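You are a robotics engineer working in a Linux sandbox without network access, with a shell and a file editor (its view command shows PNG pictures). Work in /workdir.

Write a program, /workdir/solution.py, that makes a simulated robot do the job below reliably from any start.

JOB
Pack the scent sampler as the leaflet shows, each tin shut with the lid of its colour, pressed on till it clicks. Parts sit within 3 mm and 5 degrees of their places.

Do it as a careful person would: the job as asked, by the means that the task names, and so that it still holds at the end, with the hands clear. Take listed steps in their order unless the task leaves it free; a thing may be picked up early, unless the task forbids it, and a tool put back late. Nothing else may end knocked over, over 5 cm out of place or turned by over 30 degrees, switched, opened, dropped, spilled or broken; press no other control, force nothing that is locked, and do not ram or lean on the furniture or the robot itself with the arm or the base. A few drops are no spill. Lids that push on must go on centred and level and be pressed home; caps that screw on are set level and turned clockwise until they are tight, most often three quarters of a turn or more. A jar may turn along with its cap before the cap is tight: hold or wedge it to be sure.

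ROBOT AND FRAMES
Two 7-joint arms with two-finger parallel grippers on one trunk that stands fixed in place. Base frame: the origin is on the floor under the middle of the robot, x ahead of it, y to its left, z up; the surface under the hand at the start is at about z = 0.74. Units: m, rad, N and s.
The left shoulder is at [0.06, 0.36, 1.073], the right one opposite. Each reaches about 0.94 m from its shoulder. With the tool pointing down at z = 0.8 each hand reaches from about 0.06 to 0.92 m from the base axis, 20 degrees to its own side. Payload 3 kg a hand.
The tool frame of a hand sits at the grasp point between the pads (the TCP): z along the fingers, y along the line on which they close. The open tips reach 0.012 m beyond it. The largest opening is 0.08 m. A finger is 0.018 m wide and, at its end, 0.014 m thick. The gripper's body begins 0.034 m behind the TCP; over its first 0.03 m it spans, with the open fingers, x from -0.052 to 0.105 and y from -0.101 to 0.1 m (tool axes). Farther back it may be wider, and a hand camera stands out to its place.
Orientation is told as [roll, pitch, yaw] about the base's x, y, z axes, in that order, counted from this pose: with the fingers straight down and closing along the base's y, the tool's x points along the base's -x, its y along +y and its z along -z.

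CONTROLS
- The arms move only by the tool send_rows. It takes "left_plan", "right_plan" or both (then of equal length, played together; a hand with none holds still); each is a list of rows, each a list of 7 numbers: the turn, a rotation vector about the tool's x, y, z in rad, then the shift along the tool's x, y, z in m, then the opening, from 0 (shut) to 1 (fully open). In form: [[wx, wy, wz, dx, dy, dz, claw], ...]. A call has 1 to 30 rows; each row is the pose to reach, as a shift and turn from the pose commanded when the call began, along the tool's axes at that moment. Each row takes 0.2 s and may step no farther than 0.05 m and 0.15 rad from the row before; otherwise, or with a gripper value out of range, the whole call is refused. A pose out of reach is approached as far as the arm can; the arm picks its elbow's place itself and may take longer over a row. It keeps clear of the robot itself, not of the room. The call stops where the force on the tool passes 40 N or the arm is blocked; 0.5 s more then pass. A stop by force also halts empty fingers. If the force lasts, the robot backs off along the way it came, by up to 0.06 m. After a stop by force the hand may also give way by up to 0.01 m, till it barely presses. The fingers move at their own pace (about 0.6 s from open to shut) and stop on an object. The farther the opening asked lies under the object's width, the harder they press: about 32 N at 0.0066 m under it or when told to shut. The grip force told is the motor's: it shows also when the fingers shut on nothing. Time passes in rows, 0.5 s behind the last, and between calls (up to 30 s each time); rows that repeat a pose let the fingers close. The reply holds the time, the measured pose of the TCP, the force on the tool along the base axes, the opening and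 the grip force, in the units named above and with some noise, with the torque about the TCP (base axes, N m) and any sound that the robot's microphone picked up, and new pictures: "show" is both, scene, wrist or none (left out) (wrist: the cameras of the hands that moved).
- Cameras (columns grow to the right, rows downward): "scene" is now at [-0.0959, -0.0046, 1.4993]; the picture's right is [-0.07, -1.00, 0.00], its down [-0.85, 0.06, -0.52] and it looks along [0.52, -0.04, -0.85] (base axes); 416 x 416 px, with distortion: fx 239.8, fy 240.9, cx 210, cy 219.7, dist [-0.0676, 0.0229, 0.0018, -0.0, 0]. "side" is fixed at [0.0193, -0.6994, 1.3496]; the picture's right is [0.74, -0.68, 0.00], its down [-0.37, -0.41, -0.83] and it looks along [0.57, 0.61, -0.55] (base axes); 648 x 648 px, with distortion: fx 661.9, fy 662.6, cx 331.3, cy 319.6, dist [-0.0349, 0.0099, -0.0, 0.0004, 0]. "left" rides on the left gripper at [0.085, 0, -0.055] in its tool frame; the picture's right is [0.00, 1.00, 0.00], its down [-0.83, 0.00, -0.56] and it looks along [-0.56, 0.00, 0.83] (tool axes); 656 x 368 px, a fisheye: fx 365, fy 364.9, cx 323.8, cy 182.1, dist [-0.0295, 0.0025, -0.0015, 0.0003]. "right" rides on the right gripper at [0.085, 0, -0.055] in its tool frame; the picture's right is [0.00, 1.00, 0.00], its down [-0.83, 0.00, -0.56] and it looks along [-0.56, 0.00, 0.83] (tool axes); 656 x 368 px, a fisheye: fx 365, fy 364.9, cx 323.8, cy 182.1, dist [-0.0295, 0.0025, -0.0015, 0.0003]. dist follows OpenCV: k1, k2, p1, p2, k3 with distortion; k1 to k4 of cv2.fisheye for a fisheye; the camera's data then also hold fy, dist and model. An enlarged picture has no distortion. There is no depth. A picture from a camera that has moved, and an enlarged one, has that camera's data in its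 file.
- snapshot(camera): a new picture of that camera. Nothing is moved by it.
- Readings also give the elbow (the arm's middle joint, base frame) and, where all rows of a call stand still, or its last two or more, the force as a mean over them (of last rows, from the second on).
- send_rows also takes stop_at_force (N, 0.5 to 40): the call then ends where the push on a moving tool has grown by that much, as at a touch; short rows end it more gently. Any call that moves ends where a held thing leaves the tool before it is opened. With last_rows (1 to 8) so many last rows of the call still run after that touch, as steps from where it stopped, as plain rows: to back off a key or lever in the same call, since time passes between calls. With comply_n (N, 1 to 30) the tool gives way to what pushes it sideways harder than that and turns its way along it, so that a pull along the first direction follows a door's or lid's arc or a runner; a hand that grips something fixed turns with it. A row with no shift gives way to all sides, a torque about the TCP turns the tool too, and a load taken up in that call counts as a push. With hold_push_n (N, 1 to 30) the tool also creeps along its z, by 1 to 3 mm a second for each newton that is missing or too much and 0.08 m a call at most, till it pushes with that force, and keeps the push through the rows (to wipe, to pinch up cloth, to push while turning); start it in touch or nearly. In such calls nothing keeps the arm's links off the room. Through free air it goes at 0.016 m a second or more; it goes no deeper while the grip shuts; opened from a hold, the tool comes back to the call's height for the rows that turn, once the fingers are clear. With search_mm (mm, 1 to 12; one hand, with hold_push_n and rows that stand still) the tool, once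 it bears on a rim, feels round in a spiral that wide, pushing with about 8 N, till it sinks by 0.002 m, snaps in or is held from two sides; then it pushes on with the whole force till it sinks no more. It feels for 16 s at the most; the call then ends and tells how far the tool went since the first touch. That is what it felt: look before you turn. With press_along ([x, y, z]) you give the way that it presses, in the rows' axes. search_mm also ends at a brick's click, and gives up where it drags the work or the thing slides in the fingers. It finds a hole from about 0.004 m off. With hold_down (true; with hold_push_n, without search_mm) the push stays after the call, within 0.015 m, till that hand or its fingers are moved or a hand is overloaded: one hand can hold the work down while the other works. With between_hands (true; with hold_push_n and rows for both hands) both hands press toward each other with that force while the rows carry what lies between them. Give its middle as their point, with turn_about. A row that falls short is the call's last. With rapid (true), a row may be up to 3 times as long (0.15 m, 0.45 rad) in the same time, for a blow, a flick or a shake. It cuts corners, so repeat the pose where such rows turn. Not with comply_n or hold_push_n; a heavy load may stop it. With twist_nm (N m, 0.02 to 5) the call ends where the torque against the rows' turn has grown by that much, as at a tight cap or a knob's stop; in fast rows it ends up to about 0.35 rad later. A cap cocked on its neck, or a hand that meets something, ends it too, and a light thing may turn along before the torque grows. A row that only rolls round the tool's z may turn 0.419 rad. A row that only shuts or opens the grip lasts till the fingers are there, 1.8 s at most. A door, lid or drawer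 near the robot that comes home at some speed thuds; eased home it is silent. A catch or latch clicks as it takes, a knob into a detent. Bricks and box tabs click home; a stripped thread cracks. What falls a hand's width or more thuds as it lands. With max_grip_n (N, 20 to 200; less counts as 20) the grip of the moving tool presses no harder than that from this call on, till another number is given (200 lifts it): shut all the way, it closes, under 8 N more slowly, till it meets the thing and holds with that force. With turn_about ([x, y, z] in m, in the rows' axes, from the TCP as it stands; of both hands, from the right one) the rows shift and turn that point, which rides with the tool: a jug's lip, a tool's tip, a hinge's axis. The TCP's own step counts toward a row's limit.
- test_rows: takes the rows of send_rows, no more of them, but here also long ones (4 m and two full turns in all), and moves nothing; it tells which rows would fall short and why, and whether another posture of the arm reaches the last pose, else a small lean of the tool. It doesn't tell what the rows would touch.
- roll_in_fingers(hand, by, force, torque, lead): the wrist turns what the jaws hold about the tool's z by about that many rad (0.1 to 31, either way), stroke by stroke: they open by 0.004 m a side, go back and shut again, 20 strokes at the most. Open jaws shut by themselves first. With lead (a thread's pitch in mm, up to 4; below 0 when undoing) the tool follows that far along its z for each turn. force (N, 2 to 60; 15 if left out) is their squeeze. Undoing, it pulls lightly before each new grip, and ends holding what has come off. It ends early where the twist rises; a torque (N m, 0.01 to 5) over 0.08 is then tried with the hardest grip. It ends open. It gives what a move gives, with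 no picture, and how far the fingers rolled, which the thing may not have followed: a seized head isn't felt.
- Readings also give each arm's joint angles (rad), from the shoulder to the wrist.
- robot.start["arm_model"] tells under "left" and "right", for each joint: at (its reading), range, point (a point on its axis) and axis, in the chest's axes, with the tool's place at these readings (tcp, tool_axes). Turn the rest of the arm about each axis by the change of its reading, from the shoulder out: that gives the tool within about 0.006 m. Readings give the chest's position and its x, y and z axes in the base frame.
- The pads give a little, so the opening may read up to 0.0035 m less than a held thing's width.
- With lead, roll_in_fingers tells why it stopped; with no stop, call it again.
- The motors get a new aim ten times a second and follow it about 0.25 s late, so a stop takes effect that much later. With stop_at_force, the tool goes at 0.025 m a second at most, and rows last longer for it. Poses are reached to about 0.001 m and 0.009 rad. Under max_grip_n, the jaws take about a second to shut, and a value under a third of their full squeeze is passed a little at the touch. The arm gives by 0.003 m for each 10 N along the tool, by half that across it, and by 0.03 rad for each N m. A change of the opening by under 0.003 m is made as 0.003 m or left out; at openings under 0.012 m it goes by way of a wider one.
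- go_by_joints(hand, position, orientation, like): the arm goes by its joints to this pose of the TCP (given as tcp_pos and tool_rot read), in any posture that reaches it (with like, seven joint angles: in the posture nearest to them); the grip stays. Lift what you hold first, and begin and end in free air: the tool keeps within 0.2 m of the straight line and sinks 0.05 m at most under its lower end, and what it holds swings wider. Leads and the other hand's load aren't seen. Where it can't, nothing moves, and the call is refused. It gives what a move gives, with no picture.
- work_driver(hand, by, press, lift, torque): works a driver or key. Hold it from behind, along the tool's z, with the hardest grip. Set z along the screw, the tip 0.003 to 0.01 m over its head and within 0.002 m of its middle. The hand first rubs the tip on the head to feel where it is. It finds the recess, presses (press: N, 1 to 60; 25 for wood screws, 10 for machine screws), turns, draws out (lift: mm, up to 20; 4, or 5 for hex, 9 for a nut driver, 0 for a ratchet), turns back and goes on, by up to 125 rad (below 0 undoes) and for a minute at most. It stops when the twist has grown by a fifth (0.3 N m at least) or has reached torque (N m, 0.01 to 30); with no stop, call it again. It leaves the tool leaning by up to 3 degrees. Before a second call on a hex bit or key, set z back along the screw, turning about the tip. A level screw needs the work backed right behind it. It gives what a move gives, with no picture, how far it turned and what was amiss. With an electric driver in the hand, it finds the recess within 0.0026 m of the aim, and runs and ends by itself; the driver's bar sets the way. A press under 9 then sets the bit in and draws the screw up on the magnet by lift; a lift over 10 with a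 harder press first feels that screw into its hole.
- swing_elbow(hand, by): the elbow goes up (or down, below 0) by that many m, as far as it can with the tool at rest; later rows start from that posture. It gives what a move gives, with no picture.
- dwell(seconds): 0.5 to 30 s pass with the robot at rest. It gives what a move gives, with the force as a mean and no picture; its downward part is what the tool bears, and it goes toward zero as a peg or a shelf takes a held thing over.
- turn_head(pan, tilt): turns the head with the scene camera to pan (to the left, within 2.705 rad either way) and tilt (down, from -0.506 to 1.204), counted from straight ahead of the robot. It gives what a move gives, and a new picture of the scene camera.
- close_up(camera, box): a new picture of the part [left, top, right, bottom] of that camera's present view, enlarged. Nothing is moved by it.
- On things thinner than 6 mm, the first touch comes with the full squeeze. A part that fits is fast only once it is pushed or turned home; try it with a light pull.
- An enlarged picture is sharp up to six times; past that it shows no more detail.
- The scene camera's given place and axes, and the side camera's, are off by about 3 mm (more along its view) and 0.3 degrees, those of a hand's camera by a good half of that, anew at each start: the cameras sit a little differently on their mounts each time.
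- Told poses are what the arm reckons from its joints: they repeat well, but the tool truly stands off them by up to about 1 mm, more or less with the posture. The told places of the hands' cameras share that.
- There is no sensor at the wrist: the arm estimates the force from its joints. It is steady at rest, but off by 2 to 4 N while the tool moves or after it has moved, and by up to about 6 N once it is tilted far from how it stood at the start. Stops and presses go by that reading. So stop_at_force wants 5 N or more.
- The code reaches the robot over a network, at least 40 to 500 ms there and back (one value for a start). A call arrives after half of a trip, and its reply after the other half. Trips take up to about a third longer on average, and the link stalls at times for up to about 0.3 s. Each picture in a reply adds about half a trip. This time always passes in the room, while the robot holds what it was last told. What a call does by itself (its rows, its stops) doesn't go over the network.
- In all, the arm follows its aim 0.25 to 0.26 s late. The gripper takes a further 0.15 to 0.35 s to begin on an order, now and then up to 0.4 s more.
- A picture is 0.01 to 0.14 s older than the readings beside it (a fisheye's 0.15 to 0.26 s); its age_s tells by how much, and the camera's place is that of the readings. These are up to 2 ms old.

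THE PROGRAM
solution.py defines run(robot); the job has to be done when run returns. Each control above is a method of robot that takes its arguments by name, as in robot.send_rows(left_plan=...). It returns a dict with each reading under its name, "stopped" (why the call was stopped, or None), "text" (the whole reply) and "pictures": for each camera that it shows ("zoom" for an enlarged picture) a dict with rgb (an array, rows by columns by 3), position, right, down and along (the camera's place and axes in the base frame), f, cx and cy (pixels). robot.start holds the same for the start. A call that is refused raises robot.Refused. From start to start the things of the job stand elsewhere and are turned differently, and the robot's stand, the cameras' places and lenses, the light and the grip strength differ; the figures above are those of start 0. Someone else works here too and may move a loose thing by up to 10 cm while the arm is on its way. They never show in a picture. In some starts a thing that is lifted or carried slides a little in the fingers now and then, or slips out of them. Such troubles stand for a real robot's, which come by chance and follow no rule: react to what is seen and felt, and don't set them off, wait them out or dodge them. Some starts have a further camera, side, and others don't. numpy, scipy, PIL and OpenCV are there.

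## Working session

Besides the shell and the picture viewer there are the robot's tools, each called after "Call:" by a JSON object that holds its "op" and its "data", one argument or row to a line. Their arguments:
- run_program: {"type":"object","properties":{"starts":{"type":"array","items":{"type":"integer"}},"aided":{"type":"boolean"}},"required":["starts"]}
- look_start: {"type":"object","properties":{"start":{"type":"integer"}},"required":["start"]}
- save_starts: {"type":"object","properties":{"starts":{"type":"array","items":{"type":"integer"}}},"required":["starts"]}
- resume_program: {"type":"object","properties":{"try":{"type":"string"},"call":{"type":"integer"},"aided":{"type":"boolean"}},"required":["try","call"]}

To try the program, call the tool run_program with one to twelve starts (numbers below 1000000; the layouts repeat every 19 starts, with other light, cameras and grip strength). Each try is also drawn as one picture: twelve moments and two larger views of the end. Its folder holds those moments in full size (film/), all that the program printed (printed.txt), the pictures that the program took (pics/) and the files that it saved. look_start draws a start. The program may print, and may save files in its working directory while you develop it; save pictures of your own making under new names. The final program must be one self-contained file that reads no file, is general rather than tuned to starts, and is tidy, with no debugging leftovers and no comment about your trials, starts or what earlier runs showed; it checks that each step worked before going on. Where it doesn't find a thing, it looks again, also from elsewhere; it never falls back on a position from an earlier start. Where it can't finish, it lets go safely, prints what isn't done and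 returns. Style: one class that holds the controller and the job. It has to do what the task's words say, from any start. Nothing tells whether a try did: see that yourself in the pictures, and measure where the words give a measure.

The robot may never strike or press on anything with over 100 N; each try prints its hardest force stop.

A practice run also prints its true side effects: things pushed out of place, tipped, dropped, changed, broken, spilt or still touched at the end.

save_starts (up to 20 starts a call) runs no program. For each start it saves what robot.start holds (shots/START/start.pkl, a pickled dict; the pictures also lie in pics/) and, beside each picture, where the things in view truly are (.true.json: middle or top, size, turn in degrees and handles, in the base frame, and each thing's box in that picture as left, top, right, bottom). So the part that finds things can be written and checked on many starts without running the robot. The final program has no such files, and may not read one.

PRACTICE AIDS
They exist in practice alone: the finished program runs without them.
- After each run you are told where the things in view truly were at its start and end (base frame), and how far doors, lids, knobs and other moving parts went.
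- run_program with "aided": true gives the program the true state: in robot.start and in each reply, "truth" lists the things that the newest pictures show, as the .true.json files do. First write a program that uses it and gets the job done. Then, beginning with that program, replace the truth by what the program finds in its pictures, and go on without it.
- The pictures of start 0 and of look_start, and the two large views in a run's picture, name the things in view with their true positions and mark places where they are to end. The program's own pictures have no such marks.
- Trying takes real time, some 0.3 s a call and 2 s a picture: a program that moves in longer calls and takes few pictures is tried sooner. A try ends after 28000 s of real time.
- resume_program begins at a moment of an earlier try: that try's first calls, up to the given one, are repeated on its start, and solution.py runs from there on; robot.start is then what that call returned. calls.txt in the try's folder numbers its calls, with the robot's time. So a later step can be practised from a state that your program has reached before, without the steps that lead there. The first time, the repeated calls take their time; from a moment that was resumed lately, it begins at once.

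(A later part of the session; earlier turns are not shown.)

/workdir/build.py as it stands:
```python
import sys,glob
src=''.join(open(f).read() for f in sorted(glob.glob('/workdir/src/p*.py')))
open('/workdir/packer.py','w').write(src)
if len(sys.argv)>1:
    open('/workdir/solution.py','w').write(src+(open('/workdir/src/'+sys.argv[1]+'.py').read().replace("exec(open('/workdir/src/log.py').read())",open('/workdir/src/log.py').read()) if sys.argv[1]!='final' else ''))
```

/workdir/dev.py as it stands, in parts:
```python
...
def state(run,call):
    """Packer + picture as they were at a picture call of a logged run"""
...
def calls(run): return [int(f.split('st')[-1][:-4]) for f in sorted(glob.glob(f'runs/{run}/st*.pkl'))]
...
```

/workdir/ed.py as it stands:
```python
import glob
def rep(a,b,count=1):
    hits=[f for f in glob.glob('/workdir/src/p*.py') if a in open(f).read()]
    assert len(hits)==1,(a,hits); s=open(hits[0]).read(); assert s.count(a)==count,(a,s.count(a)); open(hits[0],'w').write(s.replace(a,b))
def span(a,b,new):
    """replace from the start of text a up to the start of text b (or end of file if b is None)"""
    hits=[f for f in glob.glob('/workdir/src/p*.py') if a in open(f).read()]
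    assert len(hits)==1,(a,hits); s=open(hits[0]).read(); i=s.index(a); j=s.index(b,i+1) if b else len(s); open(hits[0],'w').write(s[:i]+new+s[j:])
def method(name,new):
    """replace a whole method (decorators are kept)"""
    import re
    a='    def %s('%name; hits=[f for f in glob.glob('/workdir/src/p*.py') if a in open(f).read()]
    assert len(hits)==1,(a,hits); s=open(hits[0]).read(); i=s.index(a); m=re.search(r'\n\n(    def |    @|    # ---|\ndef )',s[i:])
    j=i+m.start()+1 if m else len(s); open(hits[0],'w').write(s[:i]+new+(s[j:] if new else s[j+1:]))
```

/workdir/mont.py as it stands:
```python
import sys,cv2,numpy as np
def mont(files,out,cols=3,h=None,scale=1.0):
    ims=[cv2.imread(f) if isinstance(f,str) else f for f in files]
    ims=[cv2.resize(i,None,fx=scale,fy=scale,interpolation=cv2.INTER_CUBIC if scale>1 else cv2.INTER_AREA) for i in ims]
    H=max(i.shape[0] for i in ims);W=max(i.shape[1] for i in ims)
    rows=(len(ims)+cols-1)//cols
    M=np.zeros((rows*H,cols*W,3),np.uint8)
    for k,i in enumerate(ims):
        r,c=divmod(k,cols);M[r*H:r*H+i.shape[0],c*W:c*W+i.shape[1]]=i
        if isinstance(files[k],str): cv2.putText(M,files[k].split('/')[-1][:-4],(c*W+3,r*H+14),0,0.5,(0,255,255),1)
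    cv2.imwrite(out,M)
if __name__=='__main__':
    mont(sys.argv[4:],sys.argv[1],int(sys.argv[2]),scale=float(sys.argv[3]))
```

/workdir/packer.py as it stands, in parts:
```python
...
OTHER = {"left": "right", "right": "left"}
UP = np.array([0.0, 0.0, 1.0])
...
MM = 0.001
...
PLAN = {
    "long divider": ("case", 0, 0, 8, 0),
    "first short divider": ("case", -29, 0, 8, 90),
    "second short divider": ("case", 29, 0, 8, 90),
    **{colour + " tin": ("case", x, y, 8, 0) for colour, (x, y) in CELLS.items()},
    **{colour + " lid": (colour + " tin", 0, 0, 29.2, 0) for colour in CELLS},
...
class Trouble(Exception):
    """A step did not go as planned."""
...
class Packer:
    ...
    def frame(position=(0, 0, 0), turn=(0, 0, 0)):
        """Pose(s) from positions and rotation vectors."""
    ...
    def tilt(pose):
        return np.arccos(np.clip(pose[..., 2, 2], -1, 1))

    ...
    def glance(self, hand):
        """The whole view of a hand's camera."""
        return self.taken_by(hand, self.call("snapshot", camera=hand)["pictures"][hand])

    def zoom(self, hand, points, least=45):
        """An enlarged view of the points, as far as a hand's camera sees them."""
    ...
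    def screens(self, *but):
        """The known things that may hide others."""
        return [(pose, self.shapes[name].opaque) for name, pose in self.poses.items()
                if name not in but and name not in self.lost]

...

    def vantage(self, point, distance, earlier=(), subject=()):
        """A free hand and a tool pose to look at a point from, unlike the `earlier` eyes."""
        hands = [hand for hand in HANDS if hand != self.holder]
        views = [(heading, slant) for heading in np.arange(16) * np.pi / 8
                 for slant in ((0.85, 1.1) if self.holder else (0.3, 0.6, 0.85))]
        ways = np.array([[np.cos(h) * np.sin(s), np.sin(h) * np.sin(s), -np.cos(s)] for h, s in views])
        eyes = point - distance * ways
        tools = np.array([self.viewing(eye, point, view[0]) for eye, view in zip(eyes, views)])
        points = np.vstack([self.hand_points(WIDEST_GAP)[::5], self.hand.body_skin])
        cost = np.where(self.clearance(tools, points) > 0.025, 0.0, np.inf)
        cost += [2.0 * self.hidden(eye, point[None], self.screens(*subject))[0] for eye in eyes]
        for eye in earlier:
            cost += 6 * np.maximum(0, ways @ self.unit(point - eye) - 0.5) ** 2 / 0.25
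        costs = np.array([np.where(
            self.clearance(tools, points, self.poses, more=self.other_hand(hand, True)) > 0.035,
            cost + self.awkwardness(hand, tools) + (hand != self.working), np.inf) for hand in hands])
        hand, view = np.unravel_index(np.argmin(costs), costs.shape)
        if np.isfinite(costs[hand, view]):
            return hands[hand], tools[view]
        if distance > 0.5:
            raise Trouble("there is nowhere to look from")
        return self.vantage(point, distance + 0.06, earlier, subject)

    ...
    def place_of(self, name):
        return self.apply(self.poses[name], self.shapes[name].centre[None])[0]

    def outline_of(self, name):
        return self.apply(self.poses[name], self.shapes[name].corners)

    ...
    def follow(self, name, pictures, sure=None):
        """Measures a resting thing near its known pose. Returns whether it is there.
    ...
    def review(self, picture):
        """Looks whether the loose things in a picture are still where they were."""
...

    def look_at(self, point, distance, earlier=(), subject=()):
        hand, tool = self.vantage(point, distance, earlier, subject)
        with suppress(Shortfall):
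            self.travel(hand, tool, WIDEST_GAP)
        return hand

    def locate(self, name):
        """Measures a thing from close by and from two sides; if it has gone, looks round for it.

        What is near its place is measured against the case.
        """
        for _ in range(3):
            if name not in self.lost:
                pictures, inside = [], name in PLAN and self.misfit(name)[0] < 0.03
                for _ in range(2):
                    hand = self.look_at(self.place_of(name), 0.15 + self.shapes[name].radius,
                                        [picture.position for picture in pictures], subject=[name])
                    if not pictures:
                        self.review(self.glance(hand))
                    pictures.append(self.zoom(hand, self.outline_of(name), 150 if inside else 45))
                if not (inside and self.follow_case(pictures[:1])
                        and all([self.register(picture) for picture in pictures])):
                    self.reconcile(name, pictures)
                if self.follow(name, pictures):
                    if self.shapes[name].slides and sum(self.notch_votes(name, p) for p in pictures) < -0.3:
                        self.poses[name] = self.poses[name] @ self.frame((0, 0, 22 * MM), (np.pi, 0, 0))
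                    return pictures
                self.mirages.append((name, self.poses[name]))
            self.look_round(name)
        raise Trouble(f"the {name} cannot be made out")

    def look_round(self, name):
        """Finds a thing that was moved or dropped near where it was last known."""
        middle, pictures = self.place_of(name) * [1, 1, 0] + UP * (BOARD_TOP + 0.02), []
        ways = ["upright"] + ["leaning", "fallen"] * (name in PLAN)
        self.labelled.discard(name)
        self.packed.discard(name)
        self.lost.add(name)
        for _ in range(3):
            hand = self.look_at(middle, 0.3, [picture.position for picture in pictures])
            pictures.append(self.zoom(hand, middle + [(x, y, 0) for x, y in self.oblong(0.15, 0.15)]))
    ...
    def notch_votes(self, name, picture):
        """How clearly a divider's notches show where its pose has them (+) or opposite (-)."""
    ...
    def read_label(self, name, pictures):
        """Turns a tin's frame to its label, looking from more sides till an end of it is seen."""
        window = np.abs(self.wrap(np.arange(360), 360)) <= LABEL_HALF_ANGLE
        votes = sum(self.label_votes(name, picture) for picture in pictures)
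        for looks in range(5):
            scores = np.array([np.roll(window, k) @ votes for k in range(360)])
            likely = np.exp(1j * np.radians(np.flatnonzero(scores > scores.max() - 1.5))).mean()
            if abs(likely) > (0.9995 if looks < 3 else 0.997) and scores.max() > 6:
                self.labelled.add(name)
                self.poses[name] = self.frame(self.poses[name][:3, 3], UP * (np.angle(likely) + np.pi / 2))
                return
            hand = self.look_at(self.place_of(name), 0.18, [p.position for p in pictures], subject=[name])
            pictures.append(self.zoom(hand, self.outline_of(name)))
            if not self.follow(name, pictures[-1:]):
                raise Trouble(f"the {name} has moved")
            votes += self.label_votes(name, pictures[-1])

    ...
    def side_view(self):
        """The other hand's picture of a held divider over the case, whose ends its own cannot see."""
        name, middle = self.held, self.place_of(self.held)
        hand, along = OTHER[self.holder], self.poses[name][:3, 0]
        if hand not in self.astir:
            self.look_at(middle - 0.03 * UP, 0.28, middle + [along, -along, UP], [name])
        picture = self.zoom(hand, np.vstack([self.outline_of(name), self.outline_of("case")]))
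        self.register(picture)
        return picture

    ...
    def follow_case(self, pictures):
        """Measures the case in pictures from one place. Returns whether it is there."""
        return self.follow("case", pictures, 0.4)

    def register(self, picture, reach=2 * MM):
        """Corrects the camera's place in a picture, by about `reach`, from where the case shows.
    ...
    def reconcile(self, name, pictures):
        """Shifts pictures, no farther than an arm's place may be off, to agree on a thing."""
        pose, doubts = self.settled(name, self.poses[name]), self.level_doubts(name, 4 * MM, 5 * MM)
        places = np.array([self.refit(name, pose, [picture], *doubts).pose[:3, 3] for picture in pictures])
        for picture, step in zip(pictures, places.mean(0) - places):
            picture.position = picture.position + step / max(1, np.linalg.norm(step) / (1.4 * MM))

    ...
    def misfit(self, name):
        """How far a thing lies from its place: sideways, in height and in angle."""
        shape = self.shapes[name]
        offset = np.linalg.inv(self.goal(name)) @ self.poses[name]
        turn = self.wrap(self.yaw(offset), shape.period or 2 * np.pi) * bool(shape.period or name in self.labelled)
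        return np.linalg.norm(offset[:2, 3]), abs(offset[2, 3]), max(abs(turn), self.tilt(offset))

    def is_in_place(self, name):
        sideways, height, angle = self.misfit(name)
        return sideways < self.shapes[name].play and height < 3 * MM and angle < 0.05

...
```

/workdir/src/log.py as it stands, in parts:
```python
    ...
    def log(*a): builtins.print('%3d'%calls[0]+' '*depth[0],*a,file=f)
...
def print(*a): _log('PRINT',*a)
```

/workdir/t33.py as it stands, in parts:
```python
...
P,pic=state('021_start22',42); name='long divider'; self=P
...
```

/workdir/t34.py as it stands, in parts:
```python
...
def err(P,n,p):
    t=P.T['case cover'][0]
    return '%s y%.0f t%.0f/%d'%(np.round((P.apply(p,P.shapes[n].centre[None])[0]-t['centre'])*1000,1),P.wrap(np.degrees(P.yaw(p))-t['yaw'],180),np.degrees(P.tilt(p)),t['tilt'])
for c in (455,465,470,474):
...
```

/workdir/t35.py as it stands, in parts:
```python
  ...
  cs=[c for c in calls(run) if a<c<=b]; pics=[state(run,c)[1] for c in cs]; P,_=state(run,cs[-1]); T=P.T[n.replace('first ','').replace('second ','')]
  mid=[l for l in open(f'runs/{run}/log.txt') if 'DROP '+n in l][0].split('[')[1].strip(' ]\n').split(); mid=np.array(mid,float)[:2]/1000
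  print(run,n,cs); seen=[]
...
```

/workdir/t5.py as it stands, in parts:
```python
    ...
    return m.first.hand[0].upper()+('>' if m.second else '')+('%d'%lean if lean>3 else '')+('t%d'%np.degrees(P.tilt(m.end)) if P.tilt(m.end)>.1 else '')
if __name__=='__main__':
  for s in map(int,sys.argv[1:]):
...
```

View /workdir/v/a.png

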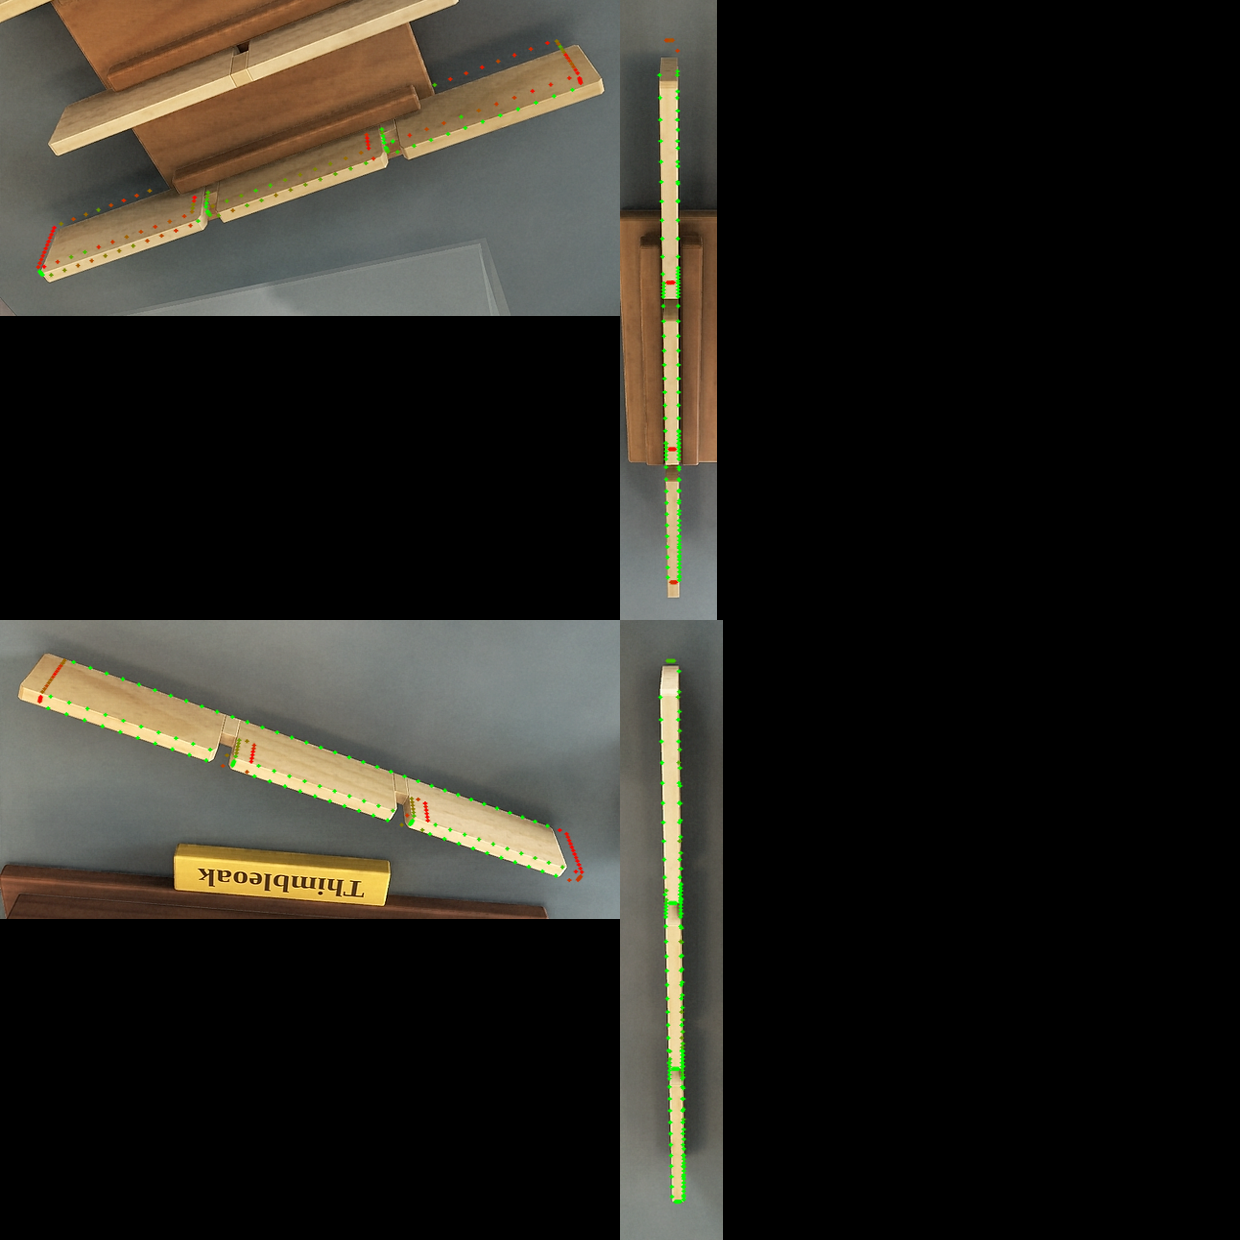

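```bash
cd /workdir && awk '$1>=11 && $1<=75' runs/024_start48/log.txt | grep -v "swing\|seek [^l]" | cut -c1-170 | head -60; echo; awk '$1>=181 && $1<=230' runs/024_start48/log.txt | grep -v "swing\|call " | cut -c1-170
```

```text
 11  seek leaflet s0.76 [1000.7 -167.4  872.8] y-94.8 t0.0
 11  seek long divider s0.67 [ 642.8 -461.8  763. ] y90.0 t0.0 |err [-0.2  0.2 -6. ] y-0 t0
 11 install long divider
 17  refit long divider e0.66 p0.99 n148 [ 643.2 -460.9  763.2] y90.0 t0.0 |err [ 0.2  1.1 -5.8] y-0 t0
 17  refit long divider e0.85 p0.97 n106 [ 641.9 -458.7  763.1] y90.1 t0.0 |err [-1.1  3.3 -5.9] y0 t0
 17  refit long divider e0.75 p0.98 n254 [ 642.6 -459.9  763.2] y90.1 t0.0 |err [-0.4  2.1 -5.8] y0 t0
 17  notch_votes -0.3
 17  notch_votes 2.1
 17  route right final=True cost 3.9 pick [ 642.5 -416.4  773.8] lean 12 yaw -90 drop [ 720.  -148.7  781.8] lean 12 yaw -90 room 1.4 8.2
 20  refit long divider e0.79 p0.96 n79 [ 643.2 -460.8  763.2] y90.1 t0.0 |err [ 0.2  1.2 -5.8] y0 t0
 21  PRINT Trying again: the fingers met something beside the long divider
 21  let_go 
 30  refit long divider e0.64 p0.99 n148 [ 643.3 -460.9  763.2] y90.0 t0.0 |err [ 0.3  1.1 -5.8] y-0 t0
 30  refit long divider e0.86 p0.97 n106 [ 642.  -458.5  763. ] y90.0 t0.0 |err [-1.   3.5 -6. ] y0 t0
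 30  refit long divider e0.74 p0.98 n254 [ 642.7 -459.7  763.1] y90.0 t0.0 |err [-0.3  2.3 -5.9] y0 t0
 30  notch_votes -0.6
 30  notch_votes 2.0
 30  route right final=True cost 3.9 pick [ 642.6 -416.3  773.8] lean 12 yaw -90 drop [ 720.  -148.7  781.8] lean 12 yaw -90 room 1.5 8.2
 33  refit long divider e0.82 p0.96 n96 [ 643.5 -460.7  763.1] y90.0 t0.0 |err [ 0.5  1.3 -5.9] y0 t0
 34  PRINT Trying again: the fingers met something beside the long divider
 34  let_go 
 43  refit long divider e0.73 p0.99 n149 [ 643.7 -461.   763.1] y90.0 t0.0 |err [ 0.7  1.  -5.9] y-0 t0
 43  refit long divider e0.78 p0.97 n160 [ 641.7 -463.3  763. ] y90.0 t0.0 |err [-1.3 -1.3 -6. ] y0 t0
 43  refit long divider e0.76 p0.98 n309 [ 642.7 -462.1  763.2] y90.0 t0.0 |err [-0.3 -0.1 -5.8] y-0 t0
 43  notch_votes -0.9
 43  notch_votes 0.2
 43  route right> final=True cost 3.1 pick [ 642.7 -523.7  774. ] lean 0 yaw -90 drop [ 719.9 -144.1  781.4] lean 24 yaw 90 room 5.0 6.7
 45  refit long divider e0.86 p0.96 n66 [ 643.4 -462.3  763.1] y89.9 t180.0 |err [ 0.4 -0.3 -5.9] y-0 t0
 47  close_on gap 3.9
 48  hand_over left
 53   refit long divider e0.84 p0.96 n48 [469.1  -0.1 998.1] y-23.9 t77.3 |err [-1.9  5.9 -1.9] y0 t103
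 56   refit long divider e0.91 p0.96 n68 [469.1   0.6 998.5] y-24.2 t77.2 |err [-1.9  6.6 -1.5] y-0 t103
 58   refit long divider e0.86 p0.96 n77 [468.9  -0.5 997.3] y-25.7 t76.5 |err [-2.1  5.5 -2.7] y-2 t103
 60   close_on gap 3.1
 68  refit case e0.61 p0.82 n294 [ 714.7 -193.   767.3] y-90.1 t0.0 |err [-0.3 -1.   0.3] y-0 t0
 71  refit case e0.72 p0.95 n160 [ 714.5 -190.5  766.7] y-90.0 t0.0 |err [-0.5  1.5 -0.3] y0 t0
 71  refit long divider e0.82 p0.90 n230 [ 720.4 -189.7  810.7] y90.3 t0.8 |err [-0.6 -1.7 -0.3] y0 t179
 71  notch_votes -3.2
 71  PRINT Trying again: the long divider is upside down
 71  let_go 

181  refit case e0.77 p0.97 n146 [ 714.6 -190.3  767.1] y-89.9 t0.0 |err [-0.4  1.7  0.1] y0 t0
181  refit case e0.78 p0.96 n146 [ 714.6 -189.9  767. ] y-90.1 t0.4 |err [-0.4  2.1 -0. ] y-0 t0
181  refit case e0.76 p0.68 n221 [ 715.  -191.8  766.5] y-89.9 t0.1 |err [-0.   0.2 -0.5] y0 t0
181  refit first short divider e0.92 p0.94 n164 [ 722.8 -161.9  770.8] y-179.9 t0.0 |err [-0.2  1.1 -0.2] y0 t0
181  notch_votes 0.6
181  notch_votes 0.6
181  is_in_place True [0.7 0.  0.1]
181 install second short divider
188  refit second short divider e0.61 p0.46 n118 [ 546.9 -474.4  766.2] y94.1 t12.0 |err [-15.1 -13.4  -2.8] y4 t0
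188  refit second short divider e0.67 p0.96 n67 [ 561.8 -491.5  765.6] y89.6 t12.0 |err [ -0.2 -30.5  -3.4] y-0 t0
188  refit second short divider e0.76 p0.98 n203 [ 559.6 -460.6  774.3] y89.7 t0.3 |err [-2.4  0.4  5.3] y-0 t0
188  refit second short divider e0.80 p0.98 n208 [ 559.6 -462.5  774.3] y89.7 t0.2 |err [-2.4 -1.5  5.3] y-0 t0
188  notch_votes 0.6
188  notch_votes 0.5
188  route right final=True cost 0.8 pick [ 559.6 -476.6  785.3] lean 0 yaw -90 drop [ 738.6 -219.2  782. ] lean 0 yaw 0 room 8.1 2.7
191  refit second short divider e0.84 p0.96 n75 [ 562.  -441.   775.3] y89.7 t0.3 |err [-0.  20.   6.3] y-0 t0
193  close_on gap 3.4
198  refit case e0.76 p0.81 n210 [ 715.2 -190.2  767.1] y-89.9 t0.1 |err [0.2 1.8 0.1] y0 t0
201  refit case e0.70 p0.91 n174 [ 714.5 -190.   767.4] y-89.9 t0.0 |err [-0.5  2.   0.4] y0 t0
201  refit second short divider e0.78 p0.92 n166 [ 742.  -218.4  809.9] y179.7 t0.3 |err [-1.   1.6 -0.1] y-0 t0
201  notch_votes 1.1
204  refit case e0.73 p0.81 n281 [ 715.1 -190.6  766.9] y-89.8 t0.0 |err [ 0.1  1.4 -0.1] y0 t0
205  refit case e0.71 p0.98 n174 [ 714.4 -189.9  767.2] y-89.9 t0.0 |err [-0.6  2.1  0.2] y0 t0
205  refit second short divider e0.79 p0.94 n192 [ 723.2 -219.4  815.5] y-179.7 t0.3 |err [-0.8  0.6 -0.5] y0 t0
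205  notch_votes 1.2
207  set_down short by 19.7 off [ 0.6 -0.3] turn [-0.3 -0.1  0.1]
209  set_down short by 6.3 off [0.  0.3] turn [ 0.1 -0.  -0.3]
213  refit case e0.74 p0.81 n279 [ 715.1 -190.7  766.9] y-89.8 t0.0 |err [ 0.1  1.3 -0.1] y0 t0
214  refit case e0.70 p0.98 n174 [ 714.3 -189.9  767.4] y-89.8 t0.0 |err [-0.7  2.1  0.4] y0 t0
214  refit second short divider e0.79 p0.92 n194 [ 723.5 -218.9  815. ] y179.9 t0.6 |err [-0.5  1.1  0. ] y-0 t1
214  notch_votes 1.2
216  set_down short by 6.0 off [0.3 0.2] turn [-0.3  0.  -0.3]
220  refit case e0.76 p0.88 n279 [ 715.3 -190.5  766.9] y-89.8 t0.0 |err [-0.7  1.5 -0.1] y0 t0
221  refit case e0.70 p0.98 n174 [ 714.5 -190.   767.3] y-89.9 t0.1 |err [-1.5  2.   0.3] y0 t0
221  refit second short divider e0.78 p0.94 n190 [ 723.3 -218.8  815.7] y180.0 t0.3 |err [-0.7  1.2 -0.3] y-0 t0
221  notch_votes 1.2
223  set_down short by 18.2 off [ 0.1 -0.5] turn [ 0.1 -0.3  0.4]
225  set_down short by 17.9 off [0.8 0.1] turn [ 0.3 -0.1 -0.2]
227  set_down short by 14.9 off [-0.6 -0.5] turn [-0.3  0.  -0.1]
228  PRINT Trying again: the second short divider does not go into its place
228  let_go 
```

```bash
cd /workdir && awk '$1>=40 && $1<=75' runs/024_start57/log.txt | grep -v "swing\|call " | cut -c1-170; echo;  awk '$1>=40 && $1<=72' runs/024_start46/log.txt | grep -v "swing\|call " | cut -c1-170; echo; awk '$1>=75 && $1<=118' runs/024_start49/log.txt | grep -v "swing\|call " | cut -c1-170
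```

```text
 40  refit case e0.76 p0.98 n224 [564.7 -89.9 767.3] y-89.7 t0.0 |err [-0.3  2.1  0.3] y0 t0
 40  refit case e0.77 p0.98 n223 [564.6 -89.9 767.6] y-89.7 t0.1 |err [-0.4  2.1  0.6] y0 t0
 40  refit case e0.80 p0.64 n197 [562.1 -91.  768.2] y-89.7 t0.0 |err [-2.9  1.   1.2] y0 t0
 40  refit long divider e0.91 p0.94 n291 [572.9 -90.7 770.8] y90.1 t0.0 |err [-0.1  1.3 -0.2] y0 t0
 40  notch_votes 4.2
 40  notch_votes 2.5
 40  is_in_place True [0.9 0.  2.5]
 40 install first short divider
 47  refit first short divider e0.94 p0.99 n94 [ 451.9 -361.   769.3] y90.0 t0.0 |err [-0.1  1.   0.3] y-0 t0
 47  refit first short divider e0.92 p0.94 n106 [ 449.5 -360.5  769.6] y90.1 t0.2 |err [-2.5  1.5  0.6] y0 t0
 47  refit first short divider e0.94 p0.96 n200 [ 450.7 -360.8  769.4] y90.0 t0.1 |err [-1.3  1.2  0.4] y0 t0
 47  notch_votes 0.5
 47  notch_votes 0.5
 47  route right final=True cost 1.3 pick [ 450.7 -376.8  780. ] lean 0 yaw -90 drop [588.6 -60.8 782. ] lean 0 yaw 0 room 3.0 2.7
 51  refit first short divider e0.94 p0.97 n59 [ 450.4 -363.1  768.9] y90.1 t0.0 |err [-1.6 -1.1 -0.1] y0 t0
 53  close_on gap 3.1
 58  refit case e0.75 p0.81 n246 [565.3 -91.2 767.1] y-89.8 t0.0 |err [0.3 0.8 0.1] y0 t0
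 60  SHORT left [456.7  70.4 992.9] to [459.5  51.8 990.7] [ 0.5 -0.2  0.1  2.5  0.1  0.5 -0.2] left hand would fall short: row 1 (row 1: the arm would meet the other arm
 62  refit case e0.66 p0.98 n155 [566.  -91.7 767.2] y-89.8 t0.3 |err [1.  0.3 0.2] y0 t0
 62  refit first short divider e0.88 p0.91 n137 [571.3 -61.2 828.8] y-179.3 t0.4 |err [ 0.3 -0.2 -0.2] y1 t1
 62  notch_votes 1.2
 64  set_down short by 0.0 off [ 0.1 -0.1] turn [-0.1  0.1  0.1]
 74  refit case e0.76 p0.97 n145 [564.7 -90.2 767.4] y-89.8 t0.1 |err [-0.3  1.8  0.4] y0 t0
 74  refit case e0.77 p0.97 n149 [564.6 -90.3 767.7] y-89.8 t0.1 |err [-0.4  1.7  0.7] y0 t0
 74  refit case e0.70 p0.75 n133 [562.4 -96.1 767.9] y-89.8 t0.0 |err [-2.6 -4.1  0.9] y0 t0
 74  refit first short divider e0.66 p0.74 n144 [574.4 -61.1 771. ] y-179.7 t0.0 |err [ 1.4  0.9 -0. ] y0 t0
 74  notch_votes 0.6
 74  notch_votes -1.1
 74  is_in_place False [   1.7   22.  3141.6]
 74  route left> final=True cost -1.1 pick [607.  -60.9 782. ] lean 0 yaw 0 drop [588.6 -61.1 782. ] lean 0 yaw 0 room 10.0 2.7

 40  refit case e0.70 p0.98 n221 [563.3 -92.  767.6] y-89.7 t0.0 |err [-1.7  0.   0.6] y0 t0
 40  refit case e0.72 p0.98 n221 [563.2 -92.  767.7] y-89.7 t0.2 |err [-1.8  0.   0.7] y0 t0
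 40  refit case e0.73 p0.77 n197 [562.3 -92.  767.4] y-89.8 t0.0 |err [-2.7  0.   0.4] y0 t0
 40  refit long divider e0.85 p0.92 n292 [571.7 -92.2 770.7] y90.3 t0.0 |err [-1.3 -0.2 -0.3] y0 t0
 40  notch_votes 4.2
 40  notch_votes 2.7
 40  is_in_place True [0.5 0.  0. ]
 40 install first short divider
 47  refit first short divider e0.93 p0.99 n94 [ 450.5 -361.6  769.4] y90.1 t0.0 |err [-1.5  0.4  0.4] y0 t0
 47  refit first short divider e0.92 p0.91 n103 [ 449.7 -361.4  768.9] y89.9 t0.0 |err [-2.3  0.6 -0.1] y-0 t0
 47  refit first short divider e0.93 p0.95 n195 [ 450.1 -361.5  769.2] y89.9 t0.0 |err [-1.9  0.5  0.2] y-0 t0
 47  notch_votes 0.4
 47  notch_votes 0.5
 47  route right final=True cost 1.3 pick [ 450.1 -377.5  780. ] lean 0 yaw -90 drop [587.2 -62.9 782. ] lean 0 yaw 0 room 3.0 2.6
 51  refit first short divider e0.91 p0.97 n59 [ 450.2 -361.9  769.3] y90.0 t0.0 |err [-1.8  0.1  0.3] y-0 t0
 53  close_on gap 3.2
 58  refit case e0.68 p0.81 n227 [563.8 -93.3 767.4] y-89.8 t0.1 |err [-1.2 -1.3  0.4] y0 t0
 60  SHORT left [455.8  65.  980. ] to [458.3  49.7 977.4] [ 0.5 -0.1  0.2  2.5  0.1  0.5 -0.2] left hand would fall short: row 1 (row 1: the arm would meet the other arm
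 62  refit case e0.72 p0.98 n148 [564.8 -91.4 766.8] y-89.9 t0.0 |err [-0.2  0.6 -0.2] y0 t0
 62  refit first short divider e0.90 p0.85 n138 [569.4 -63.2 816.5] y-179.9 t0.4 |err [-2.6 -0.2  0.5] y0 t0
 62  notch_votes 1.2
 64  set_down short by 18.4 off [-0.2  0.4] turn [-0.1 -0.  -0.1]
 66  set_down short by 22.0 off [ 0.2 -0.4] turn [ 0.4 -0.1  0.4]
 69  set_down short by -0.3 off [0.3 0.1] turn [-0.1 -0.  -0.1]

 75  refit case e0.83 p0.98 n194 [632.5  23.3 767.2] y4.3 t0.1 |err [ 0.5 -0.7  0.2] y-1 t0
 75  refit case e0.84 p0.98 n194 [632.5  23.3 767.2] y4.3 t0.2 |err [ 0.5 -0.7  0.2] y-1 t0
 75  refit case e0.81 p0.81 n185 [631.3  23.8 767.5] y4.3 t0.0 |err [-0.7 -0.2  0.5] y-1 t0
 75  refit first short divider e0.92 p0.94 n149 [603.   28.1 771.6] y94.3 t0.0 |err [ 0.  -0.9  0.6] y-1 t0
 75  notch_votes 0.6
 75  notch_votes 0.6
 75  is_in_place True [0.9 0.  0.1]
 75 install second short divider
 82  refit second short divider e0.94 p0.99 n93 [ 504.1 -262.8  769.2] y90.1 t0.0 |err [ 0.1 -0.8  0.2] y0 t0
 82  refit second short divider e0.94 p0.97 n84 [ 502.8 -262.   768.8] y90.0 t0.0 |err [-1.2  0.  -0.2] y0 t0
 82  refit second short divider e0.95 p0.98 n176 [ 503.4 -262.4  769. ] y90.0 t0.0 |err [-0.6 -0.4  0. ] y0 t0
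 82  notch_votes 0.4
 82  notch_votes 0.3
 82  route right final=True cost 1.1 pick [ 503.4 -246.4  780. ] lean 0 yaw 90 drop [659.7  49.4 782. ] lean 0 yaw 94 room 3.0 2.9
 85  refit second short divider e0.94 p0.97 n58 [ 504.6 -262.2  768.8] y90.0 t0.0 |err [ 0.6 -0.2 -0.2] y0 t0
 87  close_on gap 3.1
 92  refit case e0.76 p0.81 n237 [632.4  24.3 767. ] y4.3 t0.1 |err [ 0.4  0.3 -0. ] y-1 t0
 95  refit case e0.72 p0.81 n200 [632.3  24.1 767.2] y3.9 t0.3 |err [0.3 0.1 0.2] y-1 t0
 95  refit second short divider e0.81 p0.97 n116 [661.9  31.5 829. ] y94.4 t0.3 |err [ 0.9 -2.5 -0. ] y0 t1
 95  notch_votes 0.0
 97  set_down short by 21.1 off [ 0.4 -0. ] turn [ 0.1 -0.1  0.3]
100  set_down short by 21.0 off [ 0.5 -0.1] turn [ 0.3 -0.1 -0.2]
103  set_down short by 21.5 off [0.1 0.9] turn [ 0.2 -0.1  0. ]
105  set_down short by 21.7 off [0.6 0.3] turn [-0.2 -0.1  0. ]
108  set_down short by 0.3 off [0.2 0.6] turn [-0.  -0.2  0. ]
118  refit case e0.81 p0.97 n132 [633.1  23.8 767. ] y4.3 t0.0 |err [ 1.1 -0.2  0. ] y-1 t0
118  refit case e0.82 p0.97 n131 [633.1  23.8 767.1] y4.3 t0.0 |err [ 1.1 -0.2  0.1] y-1 t0
118  refit case e0.79 p0.81 n140 [630.6  24.6 767.2] y4.3 t0.1 |err [-1.4  0.6  0.2] y-1 t0
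118  refit second short divider e0.87 p0.94 n91 [661.6  34.9 770.2] y94.1 t0.0 |err [ 1.6 -0.1 -0.8] y0 t0
118  notch_votes 0.5
118  notch_votes 0.6
118  is_in_place True [1.  0.  4.8]
118 install purple tin
```

```bash
cd /workdir && ls runs | tr '\n' ' '; cat > e25.py <<'EOF'
from ed import *
method('locate','''    def locate(self, name):
        """Measures a thing from close by and from two sides; if it has gone, looks round for it."""
        for _ in range(3):
            if name not in self.lost:
                pictures = []
                for _ in range(2):
                    hand = self.look_at(self.place_of(name), 0.15 + self.shapes[name].radius,
                                        [picture.position for picture in pictures], name)
                    if not pictures:
                        self.review(self.glance(hand))
                    pictures.append(self.zoom(hand, self.outline_of(name),
                                              150 if self.is_near_place(name) else 45))
                if self.measure(name, pictures):
                    return pictures
                self.mirages.append((name, self.poses[name]))
            self.look_round(name)
        raise Trouble(f"the {name} cannot be made out")

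    def measure(self, name, pictures):
        """Measures a thing in close views, against the case if it is near its place.

        Returns whether it is there.
        """
        if not (self.is_near_place(name) and self.follow_case(pictures[:1])
                and all([self.register(picture) for picture in pictures])):
            self.reconcile(name, pictures)
        found = self.follow(name, pictures)
        if found and self.shapes[name].slides and self.is_upside_down(name, pictures):
            self.poses[name] = self.poses[name] @ self.frame((0, 0, 22 * MM), (np.pi, 0, 0))
        return found

    def is_upside_down(self, name, pictures):
        return sum(self.notch_votes(name, picture) for picture in pictures) < -1.2
''')
rep('''    def is_in_place(self, name):''','''    def is_near_place(self, name):
        return name in PLAN and self.misfit(name)[0] < 0.03

    def is_in_place(self, name):''')
rep('def look_at(self, point, distance, earlier=(), subject=()):','def look_at(self, point, distance, earlier=(), subject=None):')
rep('0.18, [p.position for p in pictures], subject=[name])','0.18, [p.position for p in pictures], name)')
rep('''        hand, along = OTHER[self.holder], self.poses[name][:3, 0]
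''','''        hand = OTHER[self.holder]
''')
rep('0.28, middle + [along, -along, UP], [name])','0.28, subject=name)')
rep('''    def vantage(self, point, distance, earlier=(), subject=()):
        """A free hand and a tool pose to look at a point from, unlike the `earlier` eyes."""''','''    def vantage(self, point, distance, earlier, subject):
        """A free hand and a tool pose to look at a point from, unlike the `earlier` eyes.

        If the `subject` is a slat, the view is one of its face.
        """''')
rep('''self.screens(*subject))[0] for eye in eyes]
''','''self.screens(subject))[0] for eye in eyes]
        if subject and self.shapes[subject].slides:
            cost += 12 * np.maximum(0, 0.55 - np.abs(ways @ self.poses[subject][:3, 1]))
''')
EOF
python e25.py && python build.py && cat > t39.py <<'EOF'
"""t39.py : slat locate benchmark over logged pairs"""
from dev import *
import sys,re,copy,packer,time
NM={'first short divider':'short divider','second short divider':'short divider'}
def pairs(pat):
    for run in sorted(glob.glob('runs/'+pat)):
        run=run[5:]
        try: L=[l.split() for l in open(f'runs/{run}/log.txt')]
        except FileNotFoundError: continue
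        cs=calls(run)
        for a,b,c in zip(L,L[1:],L[2:]):
            if b[1]==c[1]=='notch_votes' and a[1]=='refit':
                n=' '.join(a[2:a.index('divider')+1]); i=cs.index(int(b[0])); yield run,n,cs[i-1],cs[i]
def err(P,n):
    pose=P.poses[n]; c=P.place_of(n); ts=P.T.get(NM.get(n,n))
    if not ts: return None
    t=min(ts,key=lambda t:np.linalg.norm(c-t['centre'])); return (c-t['centre'])@pose[:3,:3]*1000,t['tilt']
if __name__=='__main__':
  np.set_printoptions(precision=1,suppress=True); rng=np.random.default_rng(0); bad=0; N=0; t0=time.time()
  for run,n,c1,c2 in [p for pat in sys.argv[2:] for p in pairs(pat)]:
    try: _,p1=state(run,c1); P,p2=state(run,c2)
    except Exception as e: print(run,c1,repr(e)); continue
    if not err(P,n): continue
    if int(sys.argv[1]):
        P.poses[n]=P.poses[n]@P.frame((rng.choice([-8,-5,5,8])*1e-3,rng.normal()*2e-3,0))
    e0=err(P,n); sc=[]; old=P.refit
    def refit(*a,**k):
        r=old(*a,**k); sc.append(r.edges); return r
    P.refit=refit
    ok=P.measure(n,[p1,p2]); e,tilt=err(P,n); v=sum(P.notch_votes(n,p) for p in (p1,p2)); t=np.degrees(P.tilt(P.poses[n])); keep=P.poses[n]
    P.poses[n]=keep@P.frame((0,0,.022),(np.pi,0,0)); w=sum(P.notch_votes(n,p) for p in (p1,p2))
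    wrong=not ok or np.abs(e).max()>3 or abs(t-tilt)>6; bad+=wrong; N+=1
    if wrong or v<0 or w>-1.2 and not P.is_near_place(n): print('BAD' if wrong else '   ',run,n[:2],c1,c2,'in' if P.is_near_place(n) else '  ',ok,'e%.2f'%sc[-1],e0[0],'->',e,'t%.0f/%d'%(t,tilt),'votes %.1f flipped %.1f'%(v,w),flush=True)
  print(bad,'of',N,'%.0fs'%(time.time()-t0))
EOF
export OMP_NUM_THREADS=1 OPENBLAS_NUM_THREADS=1; python t39.py 0 '022*' '023*' '024*' > v/o0.txt & python t39.py 1 '022*' '023*' '024*' > v/o1.txt; wait; cat v/o0.txt; tail -1 v/o1.txt
```

```text
002_start0 003_start0 004_start0 005_start0 006_start1 007_start7 008_start102 008_start121 008_start26 008_start45 008_start64 008_start83 009_start19 009_start20 009_start21 009_start22 009_start23 009_start24 009_start25 009_start26 009_start27 009_start28 010_start21 011_start26 012_start26 013_start26 014_start26 015_start20 015_start21 015_start22 015_start25 016_start20 016_start21 016_start22 016_start25 017_start21 017_start23 017_start24 017_start25 018_start27 018_start28 018_start29 019_start27 019_start28 019_start29 020_start19 020_start20 021_start19 021_start21 021_start22 021_start25 022_start38 022_start39 022_start43 022_start44 023_start19 023_start21 023_start22 023_start25 024_start46 024_start47 024_start48 024_start49 024_start50 024_start57     022_start39 se 97 100    True e0.93 [-2.7 -1.6  0. ] -> [-0.9  0.8  0. ] t0/0 votes 0.8 flipped -0.8
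    022_start43 fi 46 49    True e0.92 [ 1.2 -0.2  0. ] -> [0.7 1.3 0. ] t0/0 votes 0.9 flipped -0.9
    022_start43 se 80 83    True e0.92 [0.8 0.3 0. ] -> [0.5 1.5 0. ] t0/0 votes 1.1 flipped -1.1
    022_start44 fi 53 56    True e0.86 [-1.5 -2.6  0. ] -> [-1.4  0.3  0. ] t0/0 votes 1.1 flipped -1.1
    022_start44 se 106 109    True e0.90 [-0.5  0.4  0. ] -> [-0.3  0.3  0. ] t0/0 votes 0.3 flipped -0.3
BAD 023_start19 lo 36 39    True e0.83 [-0.9  0.2 -4. ] -> [-0.3 -0.9 -3.9] t3/3 votes 4.4 flipped -4.4
    023_start19 fi 69 72    True e0.93 [0.4 0.7 0. ] -> [-0.1  1.   0. ] t0/0 votes 1.1 flipped -1.1
BAD 023_start19 se 184 187    True e0.68 [-3.7  1.9 -6. ] -> [-2.1  0.3 -6. ] t0/0 votes 1.1 flipped -1.1
    023_start19 se 206 209    True e0.87 [-2.1  2.1 10.3] -> [-1.   0.2  0. ] t0/0 votes 1.1 flipped -1.1
    023_start21 se 131 134    True e0.84 [-3.9 -2.7 -2.9] -> [ 1.8 -0.5  0. ] t0/0 votes 1.1 flipped -1.1
BAD 023_start21 se 157 160    True e0.70 [ 1.2 -0.4  6. ] -> [ 1.9 -0.2  6. ] t0/0 votes 2.2 flipped -2.2
BAD 023_start22 lo 14 17    True e0.73 [-1.7  1.2 -6. ] -> [ 0.  0. -6.] t0/0 votes 0.7 flipped -0.7
BAD 023_start22 lo 56 59    True e0.75 [1.2 6.3 1.1] -> [ 0.1  3.9 -0.2] t90/90 votes 7.0 flipped -7.0
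BAD 023_start22 se 218 221    True e0.81 [-2.4  5.2 -6. ] -> [ 0.6 -2.7 -6. ] t0/0 votes 1.4 flipped -1.4
BAD 023_start25 fi 69 72    True e0.71 [-3.2 -0.  -6. ] -> [-0.   0.8 -6. ] t0/0 votes 0.9 flipped -0.9
BAD 023_start25 se 153 156 in False e0.55 [-33.7   3.7  31. ] -> [-33.7   3.7  31. ] t20/0 votes 0.6 flipped -0.6
    023_start25 se 192 195    True e0.78 [25.  1.  0.] -> [0.  2.3 0. ] t0/0 votes -0.7 flipped 0.7
BAD 023_start25 se 205 208    True e0.71 [-9.7  1.7  0. ] -> [-10.1   1.4   0. ] t0/0 votes 1.1 flipped -1.1
    023_start25 se 218 221    True e0.83 [-10.6   1.8   0. ] -> [1.6 2.4 0. ] t0/0 votes -0.5 flipped 0.5
    024_start46 fi 44 47    True e0.93 [0.2 0.9 0. ] -> [0.5 1.9 0. ] t0/0 votes 0.9 flipped -0.9
BAD 024_start46 se 83 86    True e0.76 [-1.9  1.7 -6. ] -> [-2.3  2.  -6. ] t0/0 votes 1.1 flipped -1.1
BAD 024_start47 lo 14 17    True e0.77 [-3.  -0.5 -6. ] -> [-3.3 -2.1 -6. ] t0/0 votes 1.9 flipped -1.9
BAD 024_start47 lo 35 38    True e0.80 [-7.  1.  0.] -> [-4.9 -0.1  0. ] t0/0 votes -0.6 flipped 0.6
BAD 024_start47 fi 157 160    True e0.85 [-3.6  0.  -6. ] -> [ 1.6 -2.5 -6. ] t0/0 votes 1.4 flipped -1.4
    024_start47 fi 180 183    True e0.94 [1.1 0.  0. ] -> [ 1.2 -0.6  0. ] t0/0 votes 0.8 flipped -0.8
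BAD 024_start48 lo 14 17    True e0.75 [ 0.2  0.2 -6. ] -> [ 2.1  0.4 -6. ] t0/0 votes 1.7 flipped -1.7
BAD 024_start48 lo 27 30    True e0.74 [ 1.2 -0.2 -6. ] -> [ 2.3  0.3 -6. ] t0/0 votes 1.5 flipped -1.5
BAD 024_start48 lo 40 43    True e0.76 [ 1.3 -0.5 -6. ] -> [-0.1  0.3 -6. ] t0/0 votes -0.6 flipped 0.6
BAD 024_start48 fi 134 137    True e0.68 [-2.4 -1.4 -6. ] -> [ 1.1 -1.5 -6. ] t0/0 votes 0.9 flipped -0.9
    024_start49 se 79 82    True e0.95 [-1.7  2.2  0. ] -> [-0.4  0.6  0. ] t0/0 votes 0.7 flipped -0.7
BAD 024_start50 lo 14 17    True e0.69 [-0.   0.6 -6. ] -> [ 1.9 -0.4 -6. ] t0/0 votes 1.7 flipped -1.7
BAD 024_start50 se 112 115    False e0.53 [44.1  2.1  0. ] -> [44.1  2.1  0. ] t0/0 votes 1.1 flipped -1.1
    024_start57 fi 44 47    True e0.95 [ 1.8 -1.4  0. ] -> [1.4 1.5 0. ] t0/0 votes 1.1 flipped -1.1
    024_start57 fi 71 74 in True e0.66 [-0.3  0.4  0. ] -> [ 1.1 -0.8  0. ] t0/0 votes -0.6 flipped 0.6
BAD 024_start57 se 188 193    True e0.74 [ 1. -1. -6.] -> [ 0.5 -2.  -6. ] t0/0 votes 1.1 flipped -1.1
20 of 111 234s
57 of 111 295s
```

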